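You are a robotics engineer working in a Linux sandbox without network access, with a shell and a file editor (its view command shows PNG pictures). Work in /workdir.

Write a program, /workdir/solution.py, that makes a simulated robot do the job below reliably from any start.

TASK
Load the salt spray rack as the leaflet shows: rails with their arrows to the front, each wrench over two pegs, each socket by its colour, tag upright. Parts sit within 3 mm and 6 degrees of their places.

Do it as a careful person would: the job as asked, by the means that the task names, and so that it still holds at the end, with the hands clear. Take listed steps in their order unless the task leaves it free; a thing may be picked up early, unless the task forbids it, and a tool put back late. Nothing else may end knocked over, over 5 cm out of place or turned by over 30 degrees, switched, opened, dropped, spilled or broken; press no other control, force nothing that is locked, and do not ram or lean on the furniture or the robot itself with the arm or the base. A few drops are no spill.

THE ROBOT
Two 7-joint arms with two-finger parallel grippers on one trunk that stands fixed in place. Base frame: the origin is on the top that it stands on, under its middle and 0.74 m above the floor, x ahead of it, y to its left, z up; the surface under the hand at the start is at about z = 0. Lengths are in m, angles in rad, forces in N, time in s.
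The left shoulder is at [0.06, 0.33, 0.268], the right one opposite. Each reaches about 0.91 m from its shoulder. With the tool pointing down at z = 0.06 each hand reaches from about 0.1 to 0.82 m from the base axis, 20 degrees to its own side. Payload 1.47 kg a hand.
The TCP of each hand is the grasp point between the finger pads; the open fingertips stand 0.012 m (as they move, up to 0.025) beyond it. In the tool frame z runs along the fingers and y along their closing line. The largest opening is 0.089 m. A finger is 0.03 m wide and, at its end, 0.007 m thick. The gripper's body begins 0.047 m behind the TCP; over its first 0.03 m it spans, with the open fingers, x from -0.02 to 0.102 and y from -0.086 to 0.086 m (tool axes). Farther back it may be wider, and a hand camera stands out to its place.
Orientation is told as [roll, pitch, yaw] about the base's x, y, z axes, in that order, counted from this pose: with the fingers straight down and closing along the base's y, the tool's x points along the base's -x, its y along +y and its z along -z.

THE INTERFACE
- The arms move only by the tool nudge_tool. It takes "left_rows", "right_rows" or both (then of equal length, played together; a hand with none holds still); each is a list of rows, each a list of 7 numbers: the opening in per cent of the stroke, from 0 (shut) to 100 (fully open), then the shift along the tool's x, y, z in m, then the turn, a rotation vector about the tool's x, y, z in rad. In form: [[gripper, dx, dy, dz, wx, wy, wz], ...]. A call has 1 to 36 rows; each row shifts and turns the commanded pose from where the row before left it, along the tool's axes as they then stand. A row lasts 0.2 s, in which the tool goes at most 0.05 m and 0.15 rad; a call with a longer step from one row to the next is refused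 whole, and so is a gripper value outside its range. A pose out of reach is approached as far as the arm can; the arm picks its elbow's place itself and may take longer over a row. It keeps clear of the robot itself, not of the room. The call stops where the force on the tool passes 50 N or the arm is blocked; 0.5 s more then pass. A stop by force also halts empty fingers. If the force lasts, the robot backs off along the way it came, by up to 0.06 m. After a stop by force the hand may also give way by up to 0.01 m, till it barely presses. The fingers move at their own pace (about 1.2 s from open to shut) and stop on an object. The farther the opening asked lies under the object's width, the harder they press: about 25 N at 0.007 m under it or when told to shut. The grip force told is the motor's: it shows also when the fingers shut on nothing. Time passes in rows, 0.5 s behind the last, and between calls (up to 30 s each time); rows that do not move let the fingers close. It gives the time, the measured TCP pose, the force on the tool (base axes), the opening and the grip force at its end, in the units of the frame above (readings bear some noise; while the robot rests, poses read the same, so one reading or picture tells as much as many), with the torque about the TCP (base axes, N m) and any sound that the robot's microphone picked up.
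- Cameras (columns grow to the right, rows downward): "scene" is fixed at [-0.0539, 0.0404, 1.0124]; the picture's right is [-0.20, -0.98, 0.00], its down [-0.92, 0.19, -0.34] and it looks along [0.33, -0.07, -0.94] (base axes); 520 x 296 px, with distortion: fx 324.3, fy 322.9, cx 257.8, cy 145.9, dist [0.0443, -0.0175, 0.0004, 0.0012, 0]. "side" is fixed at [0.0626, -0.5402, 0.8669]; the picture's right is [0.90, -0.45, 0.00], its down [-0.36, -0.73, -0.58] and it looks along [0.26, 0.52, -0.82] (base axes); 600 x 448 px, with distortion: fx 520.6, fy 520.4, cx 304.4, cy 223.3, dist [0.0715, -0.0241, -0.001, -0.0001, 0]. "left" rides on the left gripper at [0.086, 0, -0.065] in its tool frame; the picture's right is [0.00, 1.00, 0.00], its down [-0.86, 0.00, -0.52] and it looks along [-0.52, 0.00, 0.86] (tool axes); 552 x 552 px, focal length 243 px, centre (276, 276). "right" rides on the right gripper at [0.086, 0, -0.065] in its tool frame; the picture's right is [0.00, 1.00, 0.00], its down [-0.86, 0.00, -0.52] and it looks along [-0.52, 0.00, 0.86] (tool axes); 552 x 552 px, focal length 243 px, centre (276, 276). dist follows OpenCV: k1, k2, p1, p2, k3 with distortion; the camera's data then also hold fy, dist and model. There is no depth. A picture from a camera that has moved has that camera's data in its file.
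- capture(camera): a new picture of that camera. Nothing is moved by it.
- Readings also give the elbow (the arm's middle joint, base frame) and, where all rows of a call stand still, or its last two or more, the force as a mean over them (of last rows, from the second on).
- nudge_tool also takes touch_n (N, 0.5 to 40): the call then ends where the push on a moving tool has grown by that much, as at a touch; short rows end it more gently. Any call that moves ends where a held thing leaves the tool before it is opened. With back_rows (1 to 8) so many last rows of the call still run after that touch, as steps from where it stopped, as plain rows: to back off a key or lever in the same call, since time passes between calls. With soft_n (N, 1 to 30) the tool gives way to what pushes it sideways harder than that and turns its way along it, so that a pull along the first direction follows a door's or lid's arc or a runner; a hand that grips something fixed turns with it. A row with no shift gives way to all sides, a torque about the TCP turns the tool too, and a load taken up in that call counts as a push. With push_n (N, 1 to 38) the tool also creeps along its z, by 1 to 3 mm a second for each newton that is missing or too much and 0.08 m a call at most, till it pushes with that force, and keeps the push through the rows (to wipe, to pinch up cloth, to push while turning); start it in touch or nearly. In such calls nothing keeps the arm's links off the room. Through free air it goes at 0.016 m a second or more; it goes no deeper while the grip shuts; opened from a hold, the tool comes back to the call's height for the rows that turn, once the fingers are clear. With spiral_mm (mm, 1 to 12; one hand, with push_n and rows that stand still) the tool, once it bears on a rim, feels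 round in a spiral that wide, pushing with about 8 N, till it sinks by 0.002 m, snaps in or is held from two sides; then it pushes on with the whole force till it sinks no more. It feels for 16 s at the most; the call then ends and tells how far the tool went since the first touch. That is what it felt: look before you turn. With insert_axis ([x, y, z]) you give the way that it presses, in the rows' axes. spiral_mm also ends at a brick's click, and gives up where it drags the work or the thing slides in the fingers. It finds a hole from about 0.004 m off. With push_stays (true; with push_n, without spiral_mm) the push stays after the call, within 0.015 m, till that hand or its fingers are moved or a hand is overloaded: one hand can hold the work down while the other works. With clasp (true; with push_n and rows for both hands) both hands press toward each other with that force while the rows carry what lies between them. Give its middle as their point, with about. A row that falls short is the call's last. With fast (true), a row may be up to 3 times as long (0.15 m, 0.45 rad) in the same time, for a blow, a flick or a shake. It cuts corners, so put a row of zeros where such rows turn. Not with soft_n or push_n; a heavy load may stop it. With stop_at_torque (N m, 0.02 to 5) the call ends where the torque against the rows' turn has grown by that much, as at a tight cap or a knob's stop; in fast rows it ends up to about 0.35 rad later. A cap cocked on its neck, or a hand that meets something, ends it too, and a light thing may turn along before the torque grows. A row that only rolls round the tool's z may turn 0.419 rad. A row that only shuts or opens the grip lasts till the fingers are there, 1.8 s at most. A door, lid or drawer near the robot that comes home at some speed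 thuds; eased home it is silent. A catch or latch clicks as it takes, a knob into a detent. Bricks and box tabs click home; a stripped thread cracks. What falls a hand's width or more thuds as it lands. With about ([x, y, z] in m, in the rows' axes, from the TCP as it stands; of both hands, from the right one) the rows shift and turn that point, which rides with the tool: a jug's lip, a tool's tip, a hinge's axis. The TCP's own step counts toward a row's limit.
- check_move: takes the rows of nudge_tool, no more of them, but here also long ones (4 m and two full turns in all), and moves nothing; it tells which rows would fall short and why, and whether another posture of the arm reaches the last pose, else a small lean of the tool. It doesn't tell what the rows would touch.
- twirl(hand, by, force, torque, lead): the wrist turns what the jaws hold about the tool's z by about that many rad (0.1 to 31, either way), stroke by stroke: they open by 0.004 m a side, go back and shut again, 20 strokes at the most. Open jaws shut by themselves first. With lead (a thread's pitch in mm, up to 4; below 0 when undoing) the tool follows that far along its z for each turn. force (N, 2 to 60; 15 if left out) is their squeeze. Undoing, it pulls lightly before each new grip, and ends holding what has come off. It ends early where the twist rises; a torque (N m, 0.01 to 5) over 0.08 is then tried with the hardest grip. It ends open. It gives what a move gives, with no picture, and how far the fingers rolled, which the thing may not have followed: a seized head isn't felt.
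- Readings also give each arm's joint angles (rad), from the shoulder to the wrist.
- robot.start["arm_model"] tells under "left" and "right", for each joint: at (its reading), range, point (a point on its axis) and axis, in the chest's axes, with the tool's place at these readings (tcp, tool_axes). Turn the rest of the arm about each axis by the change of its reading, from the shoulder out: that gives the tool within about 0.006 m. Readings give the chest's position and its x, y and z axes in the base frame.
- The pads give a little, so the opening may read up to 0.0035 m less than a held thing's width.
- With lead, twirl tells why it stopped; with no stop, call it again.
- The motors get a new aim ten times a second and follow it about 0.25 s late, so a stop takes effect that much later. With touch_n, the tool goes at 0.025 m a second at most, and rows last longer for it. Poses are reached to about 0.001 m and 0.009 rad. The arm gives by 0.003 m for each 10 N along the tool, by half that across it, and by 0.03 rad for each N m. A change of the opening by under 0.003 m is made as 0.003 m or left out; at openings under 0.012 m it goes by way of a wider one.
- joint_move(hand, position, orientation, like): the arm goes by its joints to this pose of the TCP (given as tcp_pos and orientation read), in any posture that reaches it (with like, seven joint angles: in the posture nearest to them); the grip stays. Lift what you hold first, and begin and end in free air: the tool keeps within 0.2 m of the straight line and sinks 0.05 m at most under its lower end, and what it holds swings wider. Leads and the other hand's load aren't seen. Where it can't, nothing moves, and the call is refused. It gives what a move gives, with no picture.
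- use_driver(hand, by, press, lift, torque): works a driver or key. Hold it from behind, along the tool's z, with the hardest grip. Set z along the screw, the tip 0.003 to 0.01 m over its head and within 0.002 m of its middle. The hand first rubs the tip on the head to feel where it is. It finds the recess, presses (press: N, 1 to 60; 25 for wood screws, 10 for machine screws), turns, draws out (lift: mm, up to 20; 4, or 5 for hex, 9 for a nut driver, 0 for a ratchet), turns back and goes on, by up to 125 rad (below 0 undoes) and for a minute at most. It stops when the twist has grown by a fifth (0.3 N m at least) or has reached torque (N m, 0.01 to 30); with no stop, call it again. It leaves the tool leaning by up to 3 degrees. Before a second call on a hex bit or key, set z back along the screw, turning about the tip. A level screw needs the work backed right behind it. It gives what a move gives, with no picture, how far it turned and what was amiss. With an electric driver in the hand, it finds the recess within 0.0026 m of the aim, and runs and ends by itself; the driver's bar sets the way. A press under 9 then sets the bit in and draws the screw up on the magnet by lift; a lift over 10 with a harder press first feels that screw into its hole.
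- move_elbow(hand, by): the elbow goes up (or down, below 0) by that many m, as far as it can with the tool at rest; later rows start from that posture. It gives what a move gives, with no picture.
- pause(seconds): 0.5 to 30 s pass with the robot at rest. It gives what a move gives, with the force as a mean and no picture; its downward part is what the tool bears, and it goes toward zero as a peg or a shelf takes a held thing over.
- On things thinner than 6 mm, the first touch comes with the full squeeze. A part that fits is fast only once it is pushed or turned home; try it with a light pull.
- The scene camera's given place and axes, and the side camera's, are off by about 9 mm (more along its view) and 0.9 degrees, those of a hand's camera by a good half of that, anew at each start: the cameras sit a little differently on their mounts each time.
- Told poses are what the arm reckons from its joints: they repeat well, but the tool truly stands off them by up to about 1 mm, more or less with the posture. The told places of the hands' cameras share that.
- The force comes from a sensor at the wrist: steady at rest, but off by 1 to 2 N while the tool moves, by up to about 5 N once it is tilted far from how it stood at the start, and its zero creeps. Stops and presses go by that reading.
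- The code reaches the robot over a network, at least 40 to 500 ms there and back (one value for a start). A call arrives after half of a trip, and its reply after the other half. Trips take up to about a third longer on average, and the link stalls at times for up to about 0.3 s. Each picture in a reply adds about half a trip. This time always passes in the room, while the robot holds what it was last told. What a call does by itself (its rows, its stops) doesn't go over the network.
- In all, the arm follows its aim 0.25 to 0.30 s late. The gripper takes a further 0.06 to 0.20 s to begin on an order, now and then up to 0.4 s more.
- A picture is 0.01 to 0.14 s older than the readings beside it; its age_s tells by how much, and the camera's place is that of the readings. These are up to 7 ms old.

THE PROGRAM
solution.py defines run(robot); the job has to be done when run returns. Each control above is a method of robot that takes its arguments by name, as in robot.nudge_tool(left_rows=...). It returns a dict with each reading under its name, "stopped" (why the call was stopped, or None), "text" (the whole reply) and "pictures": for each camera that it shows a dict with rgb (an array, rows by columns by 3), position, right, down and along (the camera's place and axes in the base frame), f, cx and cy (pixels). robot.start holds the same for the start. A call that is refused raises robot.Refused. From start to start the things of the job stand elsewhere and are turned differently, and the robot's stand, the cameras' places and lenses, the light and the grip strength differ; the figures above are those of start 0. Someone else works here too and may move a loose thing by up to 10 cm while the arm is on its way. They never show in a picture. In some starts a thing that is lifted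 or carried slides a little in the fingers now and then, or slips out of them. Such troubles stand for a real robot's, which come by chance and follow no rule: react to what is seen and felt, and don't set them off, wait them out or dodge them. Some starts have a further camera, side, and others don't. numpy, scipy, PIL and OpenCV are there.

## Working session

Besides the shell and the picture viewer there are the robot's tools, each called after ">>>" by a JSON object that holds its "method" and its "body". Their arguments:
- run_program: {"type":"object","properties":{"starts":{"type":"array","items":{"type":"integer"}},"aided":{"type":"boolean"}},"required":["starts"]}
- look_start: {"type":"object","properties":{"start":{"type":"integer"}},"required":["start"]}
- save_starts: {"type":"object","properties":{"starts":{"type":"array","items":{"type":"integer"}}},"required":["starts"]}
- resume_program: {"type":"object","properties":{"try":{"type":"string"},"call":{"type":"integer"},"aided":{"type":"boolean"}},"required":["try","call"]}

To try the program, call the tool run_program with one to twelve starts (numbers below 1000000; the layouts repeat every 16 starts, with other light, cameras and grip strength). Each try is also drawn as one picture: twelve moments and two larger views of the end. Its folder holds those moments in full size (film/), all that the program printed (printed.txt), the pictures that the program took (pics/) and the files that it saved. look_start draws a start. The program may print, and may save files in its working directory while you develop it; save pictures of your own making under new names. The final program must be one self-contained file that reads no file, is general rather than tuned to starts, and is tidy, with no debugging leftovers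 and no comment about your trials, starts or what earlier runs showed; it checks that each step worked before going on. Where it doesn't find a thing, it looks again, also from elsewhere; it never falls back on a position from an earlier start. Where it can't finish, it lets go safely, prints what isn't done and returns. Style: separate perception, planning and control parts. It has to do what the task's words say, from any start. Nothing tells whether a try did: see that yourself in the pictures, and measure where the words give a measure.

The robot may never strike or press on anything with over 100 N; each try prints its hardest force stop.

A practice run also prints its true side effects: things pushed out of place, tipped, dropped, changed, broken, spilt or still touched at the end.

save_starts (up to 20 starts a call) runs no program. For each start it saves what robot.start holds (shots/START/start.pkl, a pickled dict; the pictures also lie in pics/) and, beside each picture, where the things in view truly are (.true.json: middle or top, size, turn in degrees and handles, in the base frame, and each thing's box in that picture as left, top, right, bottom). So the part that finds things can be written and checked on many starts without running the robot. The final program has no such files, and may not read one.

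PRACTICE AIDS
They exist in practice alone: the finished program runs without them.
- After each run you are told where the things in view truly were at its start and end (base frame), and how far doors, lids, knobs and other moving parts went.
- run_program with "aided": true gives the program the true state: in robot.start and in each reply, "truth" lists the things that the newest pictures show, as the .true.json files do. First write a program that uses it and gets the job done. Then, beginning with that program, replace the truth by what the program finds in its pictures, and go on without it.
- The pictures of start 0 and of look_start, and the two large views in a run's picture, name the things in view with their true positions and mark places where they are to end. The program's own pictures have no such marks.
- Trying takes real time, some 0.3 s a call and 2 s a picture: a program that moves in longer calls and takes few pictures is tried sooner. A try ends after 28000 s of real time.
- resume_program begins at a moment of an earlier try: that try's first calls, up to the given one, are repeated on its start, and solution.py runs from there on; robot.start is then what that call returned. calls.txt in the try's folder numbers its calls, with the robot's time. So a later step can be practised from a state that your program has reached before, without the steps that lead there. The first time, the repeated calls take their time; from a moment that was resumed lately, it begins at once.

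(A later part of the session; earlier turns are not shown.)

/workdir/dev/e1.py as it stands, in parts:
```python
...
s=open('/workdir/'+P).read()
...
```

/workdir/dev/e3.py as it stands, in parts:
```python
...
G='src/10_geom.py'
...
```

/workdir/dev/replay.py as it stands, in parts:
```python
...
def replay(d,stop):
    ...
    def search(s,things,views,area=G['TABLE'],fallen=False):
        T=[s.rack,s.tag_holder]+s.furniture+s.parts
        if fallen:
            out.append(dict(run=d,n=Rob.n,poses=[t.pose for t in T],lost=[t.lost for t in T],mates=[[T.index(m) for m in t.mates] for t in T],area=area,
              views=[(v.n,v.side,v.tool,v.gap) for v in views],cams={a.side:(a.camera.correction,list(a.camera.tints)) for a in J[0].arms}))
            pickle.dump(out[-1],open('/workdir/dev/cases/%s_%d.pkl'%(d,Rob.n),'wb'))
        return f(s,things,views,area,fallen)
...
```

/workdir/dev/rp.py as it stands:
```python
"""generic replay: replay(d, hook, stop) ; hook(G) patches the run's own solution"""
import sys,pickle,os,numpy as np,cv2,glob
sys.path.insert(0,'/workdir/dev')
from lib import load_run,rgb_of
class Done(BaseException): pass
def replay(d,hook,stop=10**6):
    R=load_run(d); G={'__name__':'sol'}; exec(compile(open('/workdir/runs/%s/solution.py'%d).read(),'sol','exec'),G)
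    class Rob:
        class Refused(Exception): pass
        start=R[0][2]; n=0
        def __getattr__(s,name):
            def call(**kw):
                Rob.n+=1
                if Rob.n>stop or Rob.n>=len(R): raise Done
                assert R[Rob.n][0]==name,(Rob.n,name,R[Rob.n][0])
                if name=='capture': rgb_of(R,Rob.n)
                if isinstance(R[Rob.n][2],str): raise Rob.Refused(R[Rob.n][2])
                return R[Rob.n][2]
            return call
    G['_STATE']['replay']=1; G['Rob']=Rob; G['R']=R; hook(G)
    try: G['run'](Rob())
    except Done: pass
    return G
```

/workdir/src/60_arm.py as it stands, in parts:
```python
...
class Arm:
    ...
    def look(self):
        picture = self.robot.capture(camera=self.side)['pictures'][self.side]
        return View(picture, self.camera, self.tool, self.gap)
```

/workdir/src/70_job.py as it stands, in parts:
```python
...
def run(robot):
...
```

>>> {"method": "run_program", "body": {"starts": [36,40,41,42,45]}}

```text
start 36: the program ran to its end; ended at 2031 s after 789 calls; force stops 0; side effects: none; picture: runs/016_start36/film.png
truly, at the start (base frame, m): rack base middle [0.319, -0.079, 0.017], turned -174.0 degrees; peg rail middle [0.559, 0.055, 0.018], turned -62.0 degrees; peg rail middle [0.449, 0.147, 0.018], turned -102.0 degrees; silver ring wrench middle [0.259, -0.359, 0.017], turned 0.0 degrees; silver test socket middle [0.267, 0.177, 0.019], turned -102.0 degrees; black ring wrench middle [0.259, -0.279, 0.017], turned 0.0 degrees; black test socket middle [0.323, 0.087, 0.019], turned -93.0 degrees; gold ring wrench middle [0.258, -0.399, 0.017], turned 0.0 degrees; gold test socket middle [0.266, 0.098, 0.019], turned -127.0 degrees;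 blue ring wrench middle [0.259, -0.319, 0.017], turned 0.0 degrees; blue test socket middle [0.322, 0.136, 0.019], turned 3.0 degrees; collector tube middle [0.091, 0.143, 0.038], turned -17.0 degrees; fog funnel middle [0.17, 0.151, 0.023], turned -23.0 degrees; batch tag middle [0.49, 0.231, 0.029], turned -61.0 degrees; immersion heater middle [0.453, -0.55, 0.08], turned -90.0 degrees; air pipe middle [0.395, -0.55, 0.077], turned -90.0 degrees
truly, at the end (base frame, m): rack base middle [0.319, -0.079, 0.017], turned -174.0 degrees; peg rail middle [0.241, -0.051, 0.032], turned -158.0 degrees; peg rail middle [0.39, -0.036, 0.032], turned 169.0 degrees; silver ring wrench middle [0.305, -0.01, 0.049], turned -174.0 degrees; silver test socket middle [0.439, -0.152, 0.033], turned -107.0 degrees; black ring wrench middle [0.314, -0.026, 0.04], turned -174.0 degrees; black test socket middle [0.392, -0.157, 0.033], turned -54.0 degrees; gold ring wrench middle [0.318, -0.061, 0.04], turned -174.0 degrees; gold test socket middle [0.344, -0.163, 0.033], turned 118.0 degrees; blue ring wrench middle [0.32, -0.095, 0.04], turned -174.0 degrees; blue test socket middle [0.296, -0.166, 0.033], turned 9.0 degrees; collector tube middle [0.23, -0.166, 0.052], turned 81.0 degrees; fog funnel middle [0.229, -0.166, 0.096], turned 110.0 degrees; batch tag middle [0.534, 0.242, 0.002], turned -42.0 degrees; stem thermometer middle [0.337, -0.55, 0.069], turned -90.0 degrees; air pipe middle [0.395, -0.55, 0.077], turned -90.0 degrees
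[178] the gold wrench is no longer where it was
[265] the silver wrench was not found
[289] the silver wrench was not found
[313] the silver wrench was not found
[337] the silver wrench was not found
[361] the silver wrench was not found
[385] no way was found to take the silver wrench to its place
[572] no way was found to take the tag to its place
[582] no way was found to take the tag to its place
[594] no way was found to take the tag to its place
[606] no way was found to take the tag to its place
[789] Not done: silver wrench, tag

start 40: the program ran to its end; ended at 1364 s after 612 calls; force stops 0; side effects: none; picture: runs/016_start40/film.png
truly, at the start (base frame, m): rack base middle [0.325, -0.05, 0.017], turned -90.0 degrees; peg rail middle [0.4, 0.135, 0.018], turned -90.0 degrees; peg rail middle [0.431, 0.185, 0.018], turned -92.0 degrees; silver ring wrench middle [0.346, -0.334, 0.017], turned -23.0 degrees; silver test socket middle [0.173, 0.165, 0.019], turned -84.0 degrees; black ring wrench middle [0.377, -0.26, 0.017], turned -23.0 degrees; black test socket middle [0.284, 0.144, 0.019], turned -113.0 degrees; gold ring wrench middle [0.33, -0.371, 0.017], turned -23.0 degrees; gold test socket middle [0.227, 0.171, 0.019], turned -84.0 degrees; blue ring wrench middle [0.362, -0.297, 0.017], turned -23.0 degrees; blue test socket middle [0.27, 0.205, 0.019], turned -86.0 degrees; collector tube middle [0.051, 0.192, 0.038], turned 39.0 degrees; fog funnel middle [0.188, 0.296, 0.023], turned 120.0 degrees; batch tag middle [0.46, 0.297, 0.029], turned -112.0 degrees; wrench rest middle [0.354, -0.315, 0.007], turned -113.0 degrees; immersion heater middle [0.403, -0.5, 0.08], turned -90.0 degrees
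truly, at the end (base frame, m): rack base middle [0.325, -0.05, 0.017], turned -90.0 degrees; peg rail middle [0.289, 0.025, 0.032], turned -106.0 degrees; peg rail middle [0.289, -0.125, 0.032], turned -74.0 degrees; silver ring wrench middle [0.236, -0.049, 0.041], turned -90.0 degrees; silver test socket middle [0.287, 0.175, 0.012], turned -1.0 degrees; black ring wrench middle [0.271, -0.051, 0.04], turned 90.0 degrees; black test socket middle [0.411, 0.014, 0.033], turned -147.0 degrees; gold ring wrench middle [0.307, -0.05, 0.04], turned -90.0 degrees; gold test socket middle [0.41, -0.035, 0.033], turned -84.0 degrees; blue ring wrench middle [0.342, -0.05, 0.04], turned -89.0 degrees; blue test socket middle [0.391, -0.018, 0.026], turned -37.0 degrees; collector tube middle [0.104, 0.224, 0.015], turned 129.0 degrees; fog funnel middle [0.226, 0.174, 0.023], turned 121.0 degrees; batch tag middle [0.345, 0.063, 0.037], turned 90.0 degrees; stem thermometer middle [0.287, -0.5, 0.069], turned -90.0 degrees; air pipe middle [0.345, -0.5, 0.077], turned -90.0 degrees
[273] no way was found to take the silver socket to its place
[281] no way was found to take the silver socket to its place
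[305] no way was found to take the silver socket to its place
[393] no way was found to take the blue socket to its place
[400] no way was found to take the blue socket to its place
[407] no way was found to take the blue socket to its place
[414] no way was found to take the blue socket to its place
[571] no way was found to take the tube to its place
[589] no way was found to take the tube to its place
[602] no way was found to take the tube to its place
[612] Not done: silver socket, blue socket, tube, funnel

start 41: the program ran to its end; ended at 1528 s after 714 calls; force stops 0; side effects: none; picture: runs/016_start41/film.png
truly, at the start (base frame, m): rack base middle [0.265, -0.042, 0.017], turned -93.0 degrees; peg rail middle [0.384, 0.147, 0.018], turned -88.0 degrees; peg rail middle [0.399, 0.2, 0.018], turned -86.0 degrees; silver ring wrench middle [0.262, -0.318, 0.017], turned -3.0 degrees; silver test socket middle [0.099, 0.062, 0.019], turned -99.0 degrees; black ring wrench middle [0.267, -0.238, 0.017], turned -3.0 degrees; black test socket middle [0.282, 0.147, 0.019], turned -106.0 degrees; gold ring wrench middle [0.26, -0.358, 0.017], turned -3.0 degrees; gold test socket middle [0.188, 0.163, 0.019], turned -61.0 degrees; blue ring wrench middle [0.265, -0.278, 0.017], turned -3.0 degrees; blue test socket middle [0.29, 0.198, 0.019], turned 179.0 degrees; collector tube middle [0.322, 0.374, 0.038], turned 95.0 degrees; fog funnel middle [0.195, 0.292, 0.023], turned 133.0 degrees; batch tag middle [0.378, 0.302, 0.029], turned -82.0 degrees; leaflet middle [0.542, -0.112, 0.133], turned -92.0 degrees; immersion heater middle [0.403, -0.5, 0.08], turned -90.0 degrees
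truly, at the end (base frame, m): rack base middle [0.265, -0.042, 0.017], turned -93.0 degrees; peg rail middle [0.226, -0.115, 0.032], turned -78.0 degrees; peg rail middle [0.234, 0.035, 0.032], turned -110.0 degrees; silver ring wrench middle [0.179, -0.036, 0.041], turned 87.0 degrees; silver test socket middle [0.356, 0.065, 0.033], turned 147.0 degrees; black ring wrench middle [0.213, -0.039, 0.04], turned -93.0 degrees; black test socket middle [0.354, 0.016, 0.033], turned 154.0 degrees; gold ring wrench middle [0.248, -0.042, 0.04], turned -93.0 degrees; gold test socket middle [0.35, -0.03, 0.033], turned -98.0 degrees; blue ring wrench middle [0.283, -0.045, 0.04], turned -93.0 degrees; blue test socket middle [0.349, -0.078, 0.033], turned -149.0 degrees; collector tube middle [0.337, -0.145, 0.052], turned 77.0 degrees; fog funnel middle [0.173, 0.328, 0.019], turned 97.0 degrees; batch tag middle [0.346, 0.299, 0.008], turned -83.0 degrees; stem thermometer middle [0.287, -0.5, 0.069], turned -90.0 degrees; air pipe middle [0.345, -0.5, 0.077], turned -90.0 degrees
[38] the rail is no longer where it was
[398] no way was found to take the tag to its place
[405] no way was found to take the tag to its place
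[412] no way was found to take the tag to its place
[508] the left hand was stopped: stopped in row 7 (left hand): the force on 
[535] the funnel was not found
[598] the funnel could not be approached
[652] the funnel could not be approached
[699] no way was found to take the funnel to its place
[714] Not done: tag, funnel

start 42: the program ran to its end; ended at 2409 s after 1100 calls; force stops 0; side effects: none; picture: runs/016_start42/film.png
truly, at the start (base frame, m): rack base middle [0.293, 0.09, 0.017], turned -90.0 degrees; peg rail middle [0.4, 0.291, 0.018], turned -99.0 degrees; peg rail middle [0.471, 0.346, 0.018], turned -85.0 degrees; silver ring wrench middle [0.321, -0.183, 0.017], turned 8.0 degrees; silver test socket middle [0.139, 0.235, 0.019], turned 122.0 degrees; black ring wrench middle [0.311, -0.103, 0.017], turned 8.0 degrees; black test socket middle [0.285, 0.291, 0.019], turned -73.0 degrees; gold ring wrench middle [0.327, -0.222, 0.017], turned 8.0 degrees; gold test socket middle [0.222, 0.302, 0.019], turned 34.0 degrees; blue ring wrench middle [0.316, -0.143, 0.017], turned 8.0 degrees; blue test socket middle [0.265, 0.357, 0.019], turned -89.0 degrees; collector tube middle [0.338, 0.51, 0.038], turned 160.0 degrees; fog funnel middle [0.155, 0.467, 0.023], turned -14.0 degrees; batch tag middle [0.452, 0.43, 0.029], turned -92.0 degrees; leaflet middle [0.584, 0.081, 0.133], turned -90.0 degrees; tag holder middle [0.452, 0.43, 0.009], turned -92.0 degrees
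truly, at the end (base frame, m): rack base middle [0.293, 0.09, 0.017], turned -90.0 degrees; peg rail middle [0.394, 0.265, 0.011], turned -26.0 degrees; peg rail middle [0.257, 0.166, 0.032], turned -106.0 degrees; silver ring wrench middle [0.205, 0.087, 0.037], turned 89.0 degrees; silver test socket middle [0.379, 0.2, 0.033], turned 142.0 degrees; black ring wrench middle [0.239, 0.091, 0.031], turned 89.0 degrees; black test socket middle [0.211, 0.358, 0.012], turned 28.0 degrees; gold ring wrench middle [0.275, 0.092, 0.031], turned -90.0 degrees; gold test socket middle [0.377, 0.106, 0.033], turned 101.0 degrees; blue ring wrench middle [0.475, -0.223, 0.004], turned 45.0 degrees; blue test socket middle [0.378, 0.056, 0.033], turned -151.0 degrees; collector tube middle [0.37, -0.008, 0.052], turned 44.0 degrees; fog funnel middle [0.369, -0.007, 0.096], turned -151.0 degrees; batch tag middle [0.313, 0.203, 0.037], turned -90.0 degrees; stem thermometer middle [0.287, -0.35, 0.069], turned -90.0 degrees; air pipe middle [0.345, -0.35, 0.077], turned -90.0 degrees
[102] no way was found to take the right rail to its place
[109] no way was found to take the right rail to its place
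[116] no way was found to take the right rail to its place
[123] no way was found to take the right rail to its place
[304] no way was found to take the black socket to its place
[311] no way was found to take the black socket to its place
[318] no way was found to take the black socket to its place
[325] no way was found to take the black socket to its place
[519] the rack is no longer where it was
[1100] Not done: right rail, blue wrench, gold wrench, black wrench, silver wrench, black socket

start 45: the program ran to its end; ended at 1527 s after 673 calls; force stops 0; side effects: none; picture: runs/016_start45/film.png
truly, at the start (base frame, m): rack base middle [0.363, -0.152, 0.017], turned 91.0 degrees; peg rail middle [0.401, 0.021, 0.018], turned -91.0 degrees; peg rail middle [0.417, 0.094, 0.018], turned -79.0 degrees; silver ring wrench middle [0.253, -0.433, 0.017], turned 8.0 degrees; silver test socket middle [0.198, 0.094, 0.019], turned -72.0 degrees; black ring wrench middle [0.241, -0.354, 0.017], turned 8.0 degrees; black test socket middle [0.281, 0.042, 0.019], turned -52.0 degrees; gold ring wrench middle [0.258, -0.473, 0.017], turned 8.0 degrees; gold test socket middle [0.198, -0.064, 0.019], turned -62.0 degrees; blue ring wrench middle [0.247, -0.394, 0.017], turned 8.0 degrees; blue test socket middle [0.215, 0.035, 0.019], turned -84.0 degrees; collector tube middle [0.035, 0.195, 0.038], turned -128.0 degrees; fog funnel middle [0.27, 0.237, 0.023], turned -139.0 degrees; batch tag middle [0.426, 0.208, 0.029], turned -71.0 degrees; leaflet middle [0.607, -0.135, 0.133], turned -88.0 degrees; stem thermometer middle [0.287, -0.6, 0.069], turned -90.0 degrees
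truly, at the end (base frame, m): rack base middle [0.363, -0.152, 0.017], turned 91.0 degrees; peg rail middle [0.397, -0.076, 0.032], turned 107.0 degrees; peg rail middle [0.4, -0.226, 0.032], turned 75.0 degrees; silver ring wrench middle [0.452, -0.15, 0.041], turned 91.0 degrees; silver test socket middle [0.28, -0.265, 0.033], turned -127.0 degrees; black ring wrench middle [0.416, -0.15, 0.04], turned 91.0 degrees; black test socket middle [0.28, -0.218, 0.033], turned -96.0 degrees; gold ring wrench middle [0.382, -0.151, 0.04], turned 91.0 degrees; gold test socket middle [0.279, -0.169, 0.033], turned -29.0 degrees; blue ring wrench middle [0.346, -0.152, 0.04], turned 91.0 degrees; blue test socket middle [0.278, -0.121, 0.033], turned -90.0 degrees; collector tube middle [0.283, -0.055, 0.052], turned 170.0 degrees; fog funnel middle [0.283, -0.056, 0.096], turned 136.0 degrees; batch tag middle [0.345, -0.265, 0.037], turned 91.0 degrees; stem thermometer middle [0.287, -0.6, 0.069], turned -90.0 degrees; air pipe middle [0.345, -0.6, 0.077], turned -90.0 degrees
[673] The rack is loaded.
```

```bash
cd /workdir; cat > dev/story.sh <<'E'
#!/bin/bash
# story.sh run : the drops and what came of them
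grep -hE "DROP |search|PRINT|let go|plan |STOPPED|Trace|Error" /workdir/runs/$1/log.txt | sed -E 's/^\[([0-9]+) [0-9.]+\]/\1/; s/np.float64//g; s/ +/ /g; s/, /,/g' | awk '
/DROP /{on=1; print; next}
/ plan /{p=$0; next}
on&&/let go/{print "   ", p; print "   ", $0; if ($0!~/LOST/ && p~/final/) on=0; next}
on{ if ($0~/PRINT/ && $0~/no way/) {nw++; next}; print "   ", substr($0,1,170)}'
E
chmod +x dev/story.sh; for s in 36 40; do echo == $s; dev/story.sh 016_start$s | awk '!/search/ || !seen[substr($0,index($0,"search"),30)]++' | cut -c1-150; done
```

```text
== 36
45 DROP left rail lift 41 [450. 146. 78.]
    57 search [('rail',([449,169,19],[-0.0,0.0,1.0],'R',(0.87)))]
    63 plan rail 1 final cost 1.17 gap 35 lean 0/0 tw 0.6/-0.9 [0.45,0.17,0.037]
    80 let go rail [ 0.05 0.41 0.68 -0. -0.35 -0.09]
94 DROP right rail lift 104 [581. 67. 141.]
    106 search [('rail',([561,72,19],[-0.01,0.0,1.0],'R',(0.75)))]
    109 plan rail 1 final cost 1.25 gap 35 lean 0/0 tw 1.7/-0.1 [0.561,0.072,0.037]
    126 let go rail [-0.08 0.54 1.02 0.04 0.17 0.12]
191 DROP black wrench route [ 317. -158. 132.]
    203 search [('black wrench',([315,-160,28],[0.04,-0.26,0.96],'F',(0.75)))]
    206 plan black wrench -1 final cost 3.54 gap 17 lean 1/15 tw -2.1/-1.0 [0.31,-0.131,0.053]
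    223 let go black wrench [-0.4 0.33 0.39 -0.27 0.24 0.32]
236 DROP silver wrench route [304. 8. 143.]
    248 search [('silver wrench','LOST')]
    265 PRINT the silver wrench was not found
    289 PRINT the silver wrench was not found
    313 PRINT the silver wrench was not found
    337 PRINT the silver wrench was not found
    361 PRINT the silver wrench was not found
    385 search [('silver wrench',([530,-228,19],[0.83,0.06,0.56],'F',(0.47)))]
    412 plan silver socket 1 final cost 0.45 gap 38 lean 1/0 tw 0.2/0.2 [0.267,0.177,0.043]
    429 let go silver socket [ -0.8 0.09 0.14 -0.55 -0.06 -178.39]
461 DROP gold socket route [ 344. -161. 138.]
    473 search [('gold socket',([332,-186,25],[-0.36,-0.93,0.01],'R',(0.63)))]
    479 plan gold socket -1 final cost 6.99 gap 38 lean 33/60 tw -2.0/1.6 [0.33,-0.205,0.043]
    498 let go gold socket [-0.31 1.04 -0.02 -0.11 0.04 57.1 ]
512 DROP blue socket lift 54 [321. 135. 96.]
    524 search [('blue socket',([353,115,20],[0.0,-0.0,1.0],'R',(0.72)))]
    527 plan blue socket -1 final cost 0.22 gap 38 lean 0/0 tw -0.1/0.0 [0.353,0.115,0.043]
    544 let go blue socket [ -0.63 0.12 -0.11 0.12 -0.16 -118.28]
557 DROP tag lift 32 [490. 231. 84.]
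    569 search [('tag',([535,242,2],[0.67,0.74,-0.0],'R',(0.79)))]
    589 search [('tag',([535,241,2],[0.67,0.75,-0.0],'R',(0.77)))]
627 DROP tube lift 97 [ 94. 140. 168.]
    639 search [('tube',([79,195,15],[-0.51,0.86,0.0],'R',(0.81)))]
    642 plan tube 1 RELAY cost 10.23 gap 43 lean 31/30 tw 0.2/-0.7 [0.069,0.21,0.037]
    659 let go tube [-221.19 -497. -35.98 87.12 30.83 30.36]
    662 plan tube 1 final cost 6.05 gap 43 lean 46/45 tw -1.5/0.8 [0.381,0.37,0.035]
    679 let go tube [ 0.05 0.36 0.04 -0.24 -0.11 74.98]
691 DROP funnel lift 32 [173. 149. 82.]
    703 search [('funnel',([154,147,19],[-0.88,0.07,0.47],'R',(0.76)))]
    706 plan funnel 1 final cost 5.00 gap 69 lean 13/60 tw -2.0/0.1 [0.138,0.146,0.038]
    724 let go funnel [ -0.09 0.21 -0.35 -0.1 -0.43 -149.97]
== 40
87 DROP blue wrench route [ 375. -163. 125.]
    99 search [('blue wrench',([379,-175,15],[-0.0,-0.02,1.0],'R',(0.73)))]
    102 plan blue wrench -1 final cost 5.43 gap 21 lean 16/15 tw 1.5/1.0 [0.383,-0.2,0.038]
    119 let go blue wrench [ 0.37 -0.1 -0.12 -0.09 -0.18 0.38]
152 DROP black wrench route [ 342. -190. 129.]
    164 search [('black wrench',([342,-203,22],[0.08,-0.19,0.98],'F',(0.7)))]
    169 plan black wrench -1 final cost 3.04 gap 24 lean 10/0 tw -1.1/0.6 [0.343,-0.206,0.046]
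    187 let go black wrench [ 0.72 -0.38 1.07 -0.09 0.42 -0.09]
200 DROP silver wrench lift 72 [ 345. -333. 106.]
    212 search [('silver wrench',([343,-334,16],[0.01,0.01,1.0],'R',(0.68)))]
    215 plan silver wrench -1 final cost 2.79 gap 19 lean 1/0 tw -0.4/-2.6 [0.344,-0.334,0.033]
    232 let go silver wrench [-0.3 -0.73 -0.29 -0.19 0.85 0.18]
244 DROP silver socket route [247. 145. 126.]
    256 search [('silver socket','LOST'),('blue socket',([274,224,18],[0.01,-0.0,1.0],'R',(0.8)))]
    273 search [('silver socket',([509,-254,26],[0.03,1.0,-0.04],'F',(0.49)))]
    281 search [('silver socket',([490,-119,43],[0.94,0.04,-0.33],'F',(0.39)))]
    305 search [('silver socket',([510,-255,13],[0.02,1.0,0.0],'R',(0.42)))]
    313 search [('silver socket',([479,-45,25],[0.97,0.04,-0.23],'F',(0.4)))]
    325 search [('silver socket',([514,-17,40],[-1.0,-0.05,-0.03],'R',(0.38)))]
    331 plan black socket 1 final cost 0.35 gap 38 lean 0/0 tw 0.8/0.2 [0.283,0.143,0.042]
    349 let go black socket [ 0.6 0.36 -0.02 -0.26 -0.01 59.98]
381 DROP blue socket route [398. -6. 131.]
    393 search [('blue socket',([390,-17,25],[-0.6,-0.8,-0.02],'R',(0.56)))]
    400 search [('blue socket',([391,-17,25],[-0.6,-0.8,-0.02],'R',(0.51)))]
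433 DROP tag lift 101 [459. 297. 153.]
    445 search [('tag',([457,412,18],[-0.36,-0.93,-0.0],'R',(0.79)))]
    468 STOPPED nudge_tool stopped in row 3 (left hand): it sank and bears again,or is held from two sides; the commanded pose is now the measured one
    453 plan tag 1 final cost 6.49 gap 17 lean 30/60 tw 0.8/-1.5 [0.464,0.43,0.034]
    472 let go tag [-0.22 -0.14 -0.05 0.12 0. 0.12]
486 DROP tube lift 96 [ 54. 187. 164.]
    498 search [('tube',([104,225,15],[0.78,0.63,0.0],'R',(0.77)))]
    547 plan funnel 1 RELAY cost 1.71 gap 69 lean 30/30 tw -0.3/-0.0 [0.191,0.293,0.05]
    564 let go funnel [-322.53 -177.8 -73.85 -0.25 0.23 90.04]
    592 search [('tube',([103,225,15],[-0.78,-0.63,0.01],'R',(0.86)))]
    605 search [('tube',([104,225,14],[-0.78,-0.63,0.01],'R',(0.82)))]
    612 PRINT Not done: silver socket,blue socket,tube,funnel
```

```bash
cd /workdir && for s in 41 42 45; do echo == $s; dev/story.sh 016_start$s | awk '!/search/ || !seen[substr($0,index($0,"search"),28)]++' | grep -v "let go" | grep -v STOPPED | cut -c1-118 | awk '/DROP/{n=0} n++<7'; done; tail -qn1 runs/016*/log.txt
```

```text
== 41
97 DROP blue wrench lift 62 [ 268. -280. 100.]
    109 search [('blue wrench',([264,-285,15],[0.01,-0.01,1.0],'R',(0.69)))]
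    112 plan blue wrench -1 final cost 2.85 gap 15 lean 16/15 tw -0.2/-2.4 [0.269,-0.285,0.036]
210 DROP silver socket lift 81 [102. 61. 123.]
    220 search [('silver socket',([92,60,18],[-0.02,0.0,1.0],'R',(0.6)))]
    223 plan silver socket -1 final cost 1.02 gap 38 lean 15/15 tw 1.7/0.1 [0.095,0.06,0.042]
252 DROP black socket lift 96 [280. 145. 138.]
    264 search [('black socket',([220,125,10],[1.0,-0.06,-0.03],'R',(0.7)))]
    267 plan black socket -1 final cost 10.73 gap 38 lean 31/60 tw -1.0/1.1 [0.229,0.124,0.033]
319 DROP blue socket lift 100 [288. 195. 141.]
    331 search [('blue socket',([286,196,17],[0.01,0.01,1.0],'R',(0.53)))]
    334 plan blue socket -1 final cost 0.29 gap 38 lean 0/0 tw -0.4/0.3 [0.286,0.196,0.042]
364 DROP tag lift 110 [378. 302. 161.]
    376 search [('tag',([346,298,6],[-0.99,-0.11,-0.01],'R',(0.78)))]
    381 plan tube 1 RELAY cost 0.03 gap 43 lean 0/0 tw 0.1/0.1 [0.322,0.374,0.07]
    405 search [('tag',([346,298,7],[-0.99,-0.11,-0.01],'R',(0.78)))]
433 DROP tube lift 32 [475. 401. 103.]
    445 search [('tube',([477,347,15],[0.06,-1.0,-0.0],'R',(0.81)))]
    451 plan tube 1 final cost 6.10 gap 43 lean 45/45 tw -2.0/1.4 [0.476,0.376,0.036]
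484 DROP funnel lift 30 [201. 292. 80.]
    496 search [('funnel',([184,334,18],[-0.26,0.84,0.47],'F',(0.72)))]
    508 PRINT the left hand was stopped: stopped in row 7 (left hand): the force on 
    518 search [('funnel','LOST')]
    535 PRINT the funnel was not found
    543 search [('funnel',([173,328,18],[-0.54,0.71,0.46],'R',(0.68)))]
    598 PRINT the funnel could not be approached
== 42
46 DROP left rail lift 33 [400. 290. 69.]
    58 search [('rail',([394,264,11],[-0.22,-0.98,0.0],'R',(0.79)))]
    61 plan rail 1 final cost 0.92 gap 35 lean 0/0 tw 0.0/0.4 [0.471,0.345,0.037]
90 DROP right rail route [377. 330. 123.]
    102 search [('black socket',([211,358,12],[-0.47,0.88,0.01],'R',(0.75)))]
    116 search [('rail',([394,264,12],[-0.22,-0.98,0.01],'R',(0.81)))]
    133 plan blue wrench 1 final cost 0.57 gap 21 lean 0/0 tw 1.2/-0.8 [0.316,-0.143,0.032]
164 DROP gold wrench lift 33 [ 326. -223. 71.]
    176 search [('gold wrench',([329,-224,16],[-0.0,0.01,1.0],'R',(0.74)))]
    179 plan gold wrench 1 final cost 1.21 gap 23 lean 1/0 tw 1.2/-0.7 [0.329,-0.223,0.038]
384 DROP tag lift 101 [452. 430. 153.]
    396 search [('tag',([454,594,23],[-0.0,0.0,-1.0],'R',(0.74)))]
    405 search [('tag',([454,598,17],[-0.0,-1.0,-0.0],'R',(0.69)))]
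    414 plan tag 1 final cost 6.91 gap 17 lean 30/60 tw -1.9/-2.0 [0.454,0.578,0.034]
446 DROP tube lift 85 [339. 511. 156.]
    458 search [('tube',([351,567,14],[0.22,0.98,0.0],'R',(0.83)))]
    461 plan tube 1 final cost 6.33 gap 43 lean 30/60 tw 0.5/0.1 [0.356,0.589,0.036]
490 DROP funnel route [160. 467. 130.]
    502 search [('funnel',([160,498,20],[0.13,0.87,0.47],'R',(0.72)))]
    519 PRINT the rack is no longer where it was
    533 search [('rack',([292,89,16],[-0.0,-0.0,1.0],'R',(0.66))),('funnel',([158,498,19],[0.14,0.87,0.47],'R',(0.6)))
    536 plan funnel 1 final cost 2.07 gap 69 lean 32/30 tw 0.2/0.1 [0.16,0.52,0.036]
== 45
45 DROP left rail lift 31 [400. 22. 68.]
    57 search [('rail',([399,16,18],[0.01,0.02,1.0],'R',(0.74)))]
    63 plan rail 1 final cost 1.53 gap 35 lean 0/0 tw -2.4/0.8 [0.416,0.094,0.036]
92 DROP right rail lift 83 [398. 14. 120.]
    104 search [('rail',([396,44,19],[-0.0,-0.0,1.0],'R',(0.84)))]
    107 plan rail 1 final cost 1.34 gap 35 lean 0/0 tw 0.5/-2.0 [0.396,0.044,0.036]
137 DROP blue wrench lift 34 [ 251. -392. 72.]
    149 search [('blue wrench',([246,-394,17],[-0.0,0.01,1.0],'R',(0.68)))]
    152 plan blue wrench -1 final cost 1.51 gap 21 lean 15/15 tw 0.3/0.9 [0.252,-0.393,0.038]
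181 DROP gold wrench route [ 259. -471. 118.]
    193 search [('gold wrench',([254,-473,17],[0.0,0.01,1.0],'R',(0.7)))]
    196 plan gold wrench -1 final cost 2.46 gap 23 lean 16/15 tw 0.6/0.9 [0.259,-0.471,0.037]
245 DROP silver wrench route [ 356. -371. 127.]
    257 search [('silver wrench',([347,-371,12],[0.06,0.03,1.0],'R',(0.62)))]
    260 plan silver wrench -1 final cost 1.89 gap 25 lean 5/0 tw 0.6/1.2 [0.349,-0.37,0.035]
289 DROP silver socket lift 54 [202. 97. 96.]
    301 search [('silver socket',([219,66,12],[-0.06,-1.0,0.01],'R',(0.49))),('blue socket',([216,23,19],[-0.0,-0.0,1.
    304 plan blue socket -1 RELAY cost 0.30 gap 38 lean 0/0 tw 0.3/-0.4 [0.216,0.023,0.042]
    338 plan silver socket -1 final cost 6.98 gap 38 lean 44/45 tw 0.5/1.0 [0.217,0.049,0.033]
391 DROP gold socket lift 83 [197. -64. 125.]
    403 search [('gold socket',([196,-65,19],[0.0,-0.0,1.0],'R',(0.73)))]
    406 plan gold socket -1 final cost 0.34 gap 38 lean 0/0 tw -0.6/0.4 [0.196,-0.065,0.043]
435 DROP blue socket lift 87 [376. 76. 129.]
    447 search [('blue socket',([376,71,19],[0.01,0.0,1.0],'R',(0.68)))]
    450 plan blue socket -1 final cost 0.27 gap 38 lean 1/0 tw -0.4/0.3 [0.376,0.072,0.043]
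479 DROP tag lift 35 [425. 209. 87.]
    492 search [('tag',([425,209,30],[0.33,-0.88,-0.34],'F',(0.69)))]
    498 plan tag 1 final cost 4.93 gap 17 lean 25/45 tw 2.0/-0.6 [0.419,0.225,0.051]
529 DROP tube lift 73 [ 38. 189. 143.]
    541 search [('tube',([-31,151,15],[-0.83,-0.56,0.01],'R',(0.79)))]
    560 plan tube -1 RELAY cost 23.89 gap 43 lean 21/21 tw -0.9/-0.0 [-0.024,0.149,0.035]
    589 plan tube -1 final cost 5.80 gap 43 lean 45/45 tw -0.3/-0.1 [0.332,0.08,0.035]
620 DROP funnel lift 90 [272. 236. 141.]
    632 search [('funnel',([304,253,20],[0.8,0.37,0.47],'R',(0.71)))]
    636 plan funnel 1 final cost 2.78 gap 69 lean 32/30 tw 0.5/0.0 [0.326,0.263,0.043]
[789 2030.7] cpu 507
[612 1363.5] cpu 315
[714 1528.0] cpu 440
[1100 2408.5] cpu 480
[673 1526.8] cpu 213
```

```bash
cd /workdir/dev && export OMP_NUM_THREADS=1 && cat > cases.py <<'E'
"""cases.py run... : replays and dumps the first fallen search after each drop (and every search that left the part lost)"""
from rp import *
def dump(d):
    def hook(G):
        J=[]; init=G['Job'].__init__
        def i2(s,r): init(s,r); J.append(s)
        G['Job'].__init__=i2; look=G['Arm'].look
        def l2(s): v=look(s); v.n=G['Rob'].n; v.side=s.side; return v
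        G['Arm'].look=l2; f=G['Scene'].search
        def search(s,things,views,area=G['TABLE'],fallen=False):
            T=[s.rack,s.tag_holder]+s.furniture+s.parts; n=G['Rob'].n
            C=dict(run=d,n=n,poses=[t.pose for t in T],homes=[t.home for t in T],lost=[t.lost for t in T],mates=[[T.index(m) for m in t.mates] for t in T],area=area,
              views=[(v.n,v.side,v.tool,float(v.gap)) for v in views],cams={a.side:(a.camera.correction,list(a.camera.tints)) for a in J[0].arms},tools=[a.tool for a in J[0].arms])
            f(s,things,views,area,fallen)
            C['after']=[(t.pose,t.lost,t.slack is G['FALLEN']) for t in T]
            if fallen: pickle.dump(C,open('/workdir/dev/cases/%s_%d.pkl'%(d,n),'wb'))
        G['Scene'].search=search
    replay(d,hook)
for d in sys.argv[1:]: dump(d)
E
(python3 cases.py 016_start36 016_start40 016_start45 > /tmp/c1.txt 2>&1 &  python3 cases.py 016_start41 016_start42 > /tmp/c2.txt 2>&1 ; wait) > /dev/null 2>&1 &
sleep 1; echo started
```

```text
started
```

```bash
sleep 560; ls /workdir/dev/cases | grep 016 | wc -l; pgrep -f cases.py
```

```text
86
27863
27865
```

```bash
cd /workdir && pgrep -fa cases.py; ls; ls src dev dev/cases | head -200; wc -l src/*; cat build.sh
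```

```text
build.sh
dev
pics
runs
shots
solution.py
src
src_v2
start0
tab.py
tab2.py
v
dev:
a.py
cal.pkl
cal.py
cases
cases.py
cmd.py
col.py
debug_tail.py
det.py
e1.py
e2.py
e3.py
e4.py
e5.py
ed.py
inject.py
kin0.py
lf.py
lf2.py
lib.py
m_all.py
m_base.py
m_leaf.py
m_ring.py
m_wr.py
meas.py
mk.py
mont.py
mot.py
o1.txt
o2.txt
ortho.py
ov.py
par_all.pkl
par_base.pkl
par_wr.pkl
pl.py
q.py
replay.py
replay2.py
rk.py
rp.py
sc.py
scene0.pkl
scene1.pkl
scene10.pkl
scene11.pkl
scene12.pkl
scene13.pkl
scene14.pkl
scene2.pkl
scene3.pkl
scene4.pkl
scene5.pkl
scene6.pkl
scene7.pkl
scene8.pkl
scene9.pkl
snap.py
st.py
st2.py
story.sh
sv.py
sv2.py
t1.py
t2.py
t3.py
t4.py
t5.py

dev/cases:
012_start0_162.pkl
012_start0_375.pkl
012_start0_69.pkl
012_start1_207.pkl
012_start1_224.pkl
012_start1_233.pkl
012_start21_252.pkl
012_start21_315.pkl
012_start21_352.pkl
012_start21_384.pkl
012_start3_118.pkl
016_start36_106.pkl
016_start36_173.pkl
016_start36_203.pkl
016_start36_248.pkl
016_start36_265.pkl
016_start36_272.pkl
016_start36_289.pkl
016_start36_296.pkl
016_start36_313.pkl
016_start36_320.pkl
016_start36_337.pkl
016_start36_344.pkl
016_start36_361.pkl
016_start36_368.pkl
016_start36_385.pkl
016_start36_392.pkl
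016_start36_409.pkl
016_start36_473.pkl
016_start36_524.pkl
016_start36_569.pkl
016_start36_57.pkl
016_start36_579.pkl
016_start36_589.pkl
016_start36_601.pkl
016_start36_613.pkl
016_start36_639.pkl
016_start36_703.pkl
016_start36_736.pkl
016_start36_743.pkl
016_start36_760.pkl
016_start40_164.pkl
016_start40_212.pkl
016_start40_256.pkl
016_start40_273.pkl
016_start40_281.pkl
016_start40_288.pkl
016_start40_305.pkl
016_start40_313.pkl
016_start40_325.pkl
016_start40_393.pkl
016_start40_400.pkl
016_start40_407.pkl
016_start40_414.pkl
016_start40_421.pkl
016_start40_445.pkl
016_start40_498.pkl
016_start40_578.pkl
016_start40_592.pkl
016_start40_605.pkl
016_start40_99.pkl
016_start41_109.pkl
016_start41_220.pkl
016_start41_264.pkl
016_start41_331.pkl
016_start41_376.pkl
016_start41_405.pkl
016_start41_412.pkl
016_start41_419.pkl
016_start41_445.pkl
016_start41_45.pkl
016_start41_496.pkl
016_start41_518.pkl
016_start41_535.pkl
016_start41_543.pkl
016_start41_707.pkl
016_start42_102.pkl
016_start42_109.pkl
016_start42_116.pkl
016_start42_123.pkl
016_start42_130.pkl
016_start42_176.pkl
016_start42_311.pkl
016_start42_318.pkl
016_start42_325.pkl
016_start42_332.pkl
016_start42_396.pkl
016_start42_405.pkl
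016_start42_458.pkl
016_start42_502.pkl
016_start42_533.pkl
016_start42_565.pkl
016_start42_58.pkl
016_start42_662.pkl
016_start42_689.pkl
016_start42_787.pkl
016_start42_859.pkl
016_start42_967.pkl
016_start45_104.pkl
016_start45_149.pkl
016_start45_193.pkl
016_start45_57.pkl
carry_012_start0.pkl
carry_012_start1.pkl
carry_012_start21.pkl
carry_012_start3.pkl
st_015_start44_226.pkl
st_015_start44_228.pkl
st_015_start44_232.pkl
st_015_start44_236.pkl
st_015_start44_238.pkl
st_015_start44_259.pkl
st_015_start44_38.pkl
st_015_start44_41.pkl
st_015_start44_43.pkl
st_015_start44_45.pkl
st_015_start44_49.pkl

src:
00_head.py
10_geom.py
20_things.py
25_hand.py
30_view.py
35_search.py
40_scene.py
50_plan.py
60_arm.py
   21 src/00_head.py
  215 src/10_geom.py
  266 src/20_things.py
   34 src/25_hand.py
  274 src/30_view.py
  113 src/35_search.py
  249 src/40_scene.py
  255 src/50_plan.py
   96 src/60_arm.py
  315 src/70_job.py
 1838 total
#!/bin/bash
# build.sh [debug [extra tails]]
cd /workdir; cat src/*.py > solution.py
if [ "$1" = debug ]; then cat dev/debug_tail.py >> solution.py; shift; for f in "$@"; do cat dev/$f >> solution.py; done; fi
python3 -c "exec(open('solution.py').read())" && wc -l solution.py
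```

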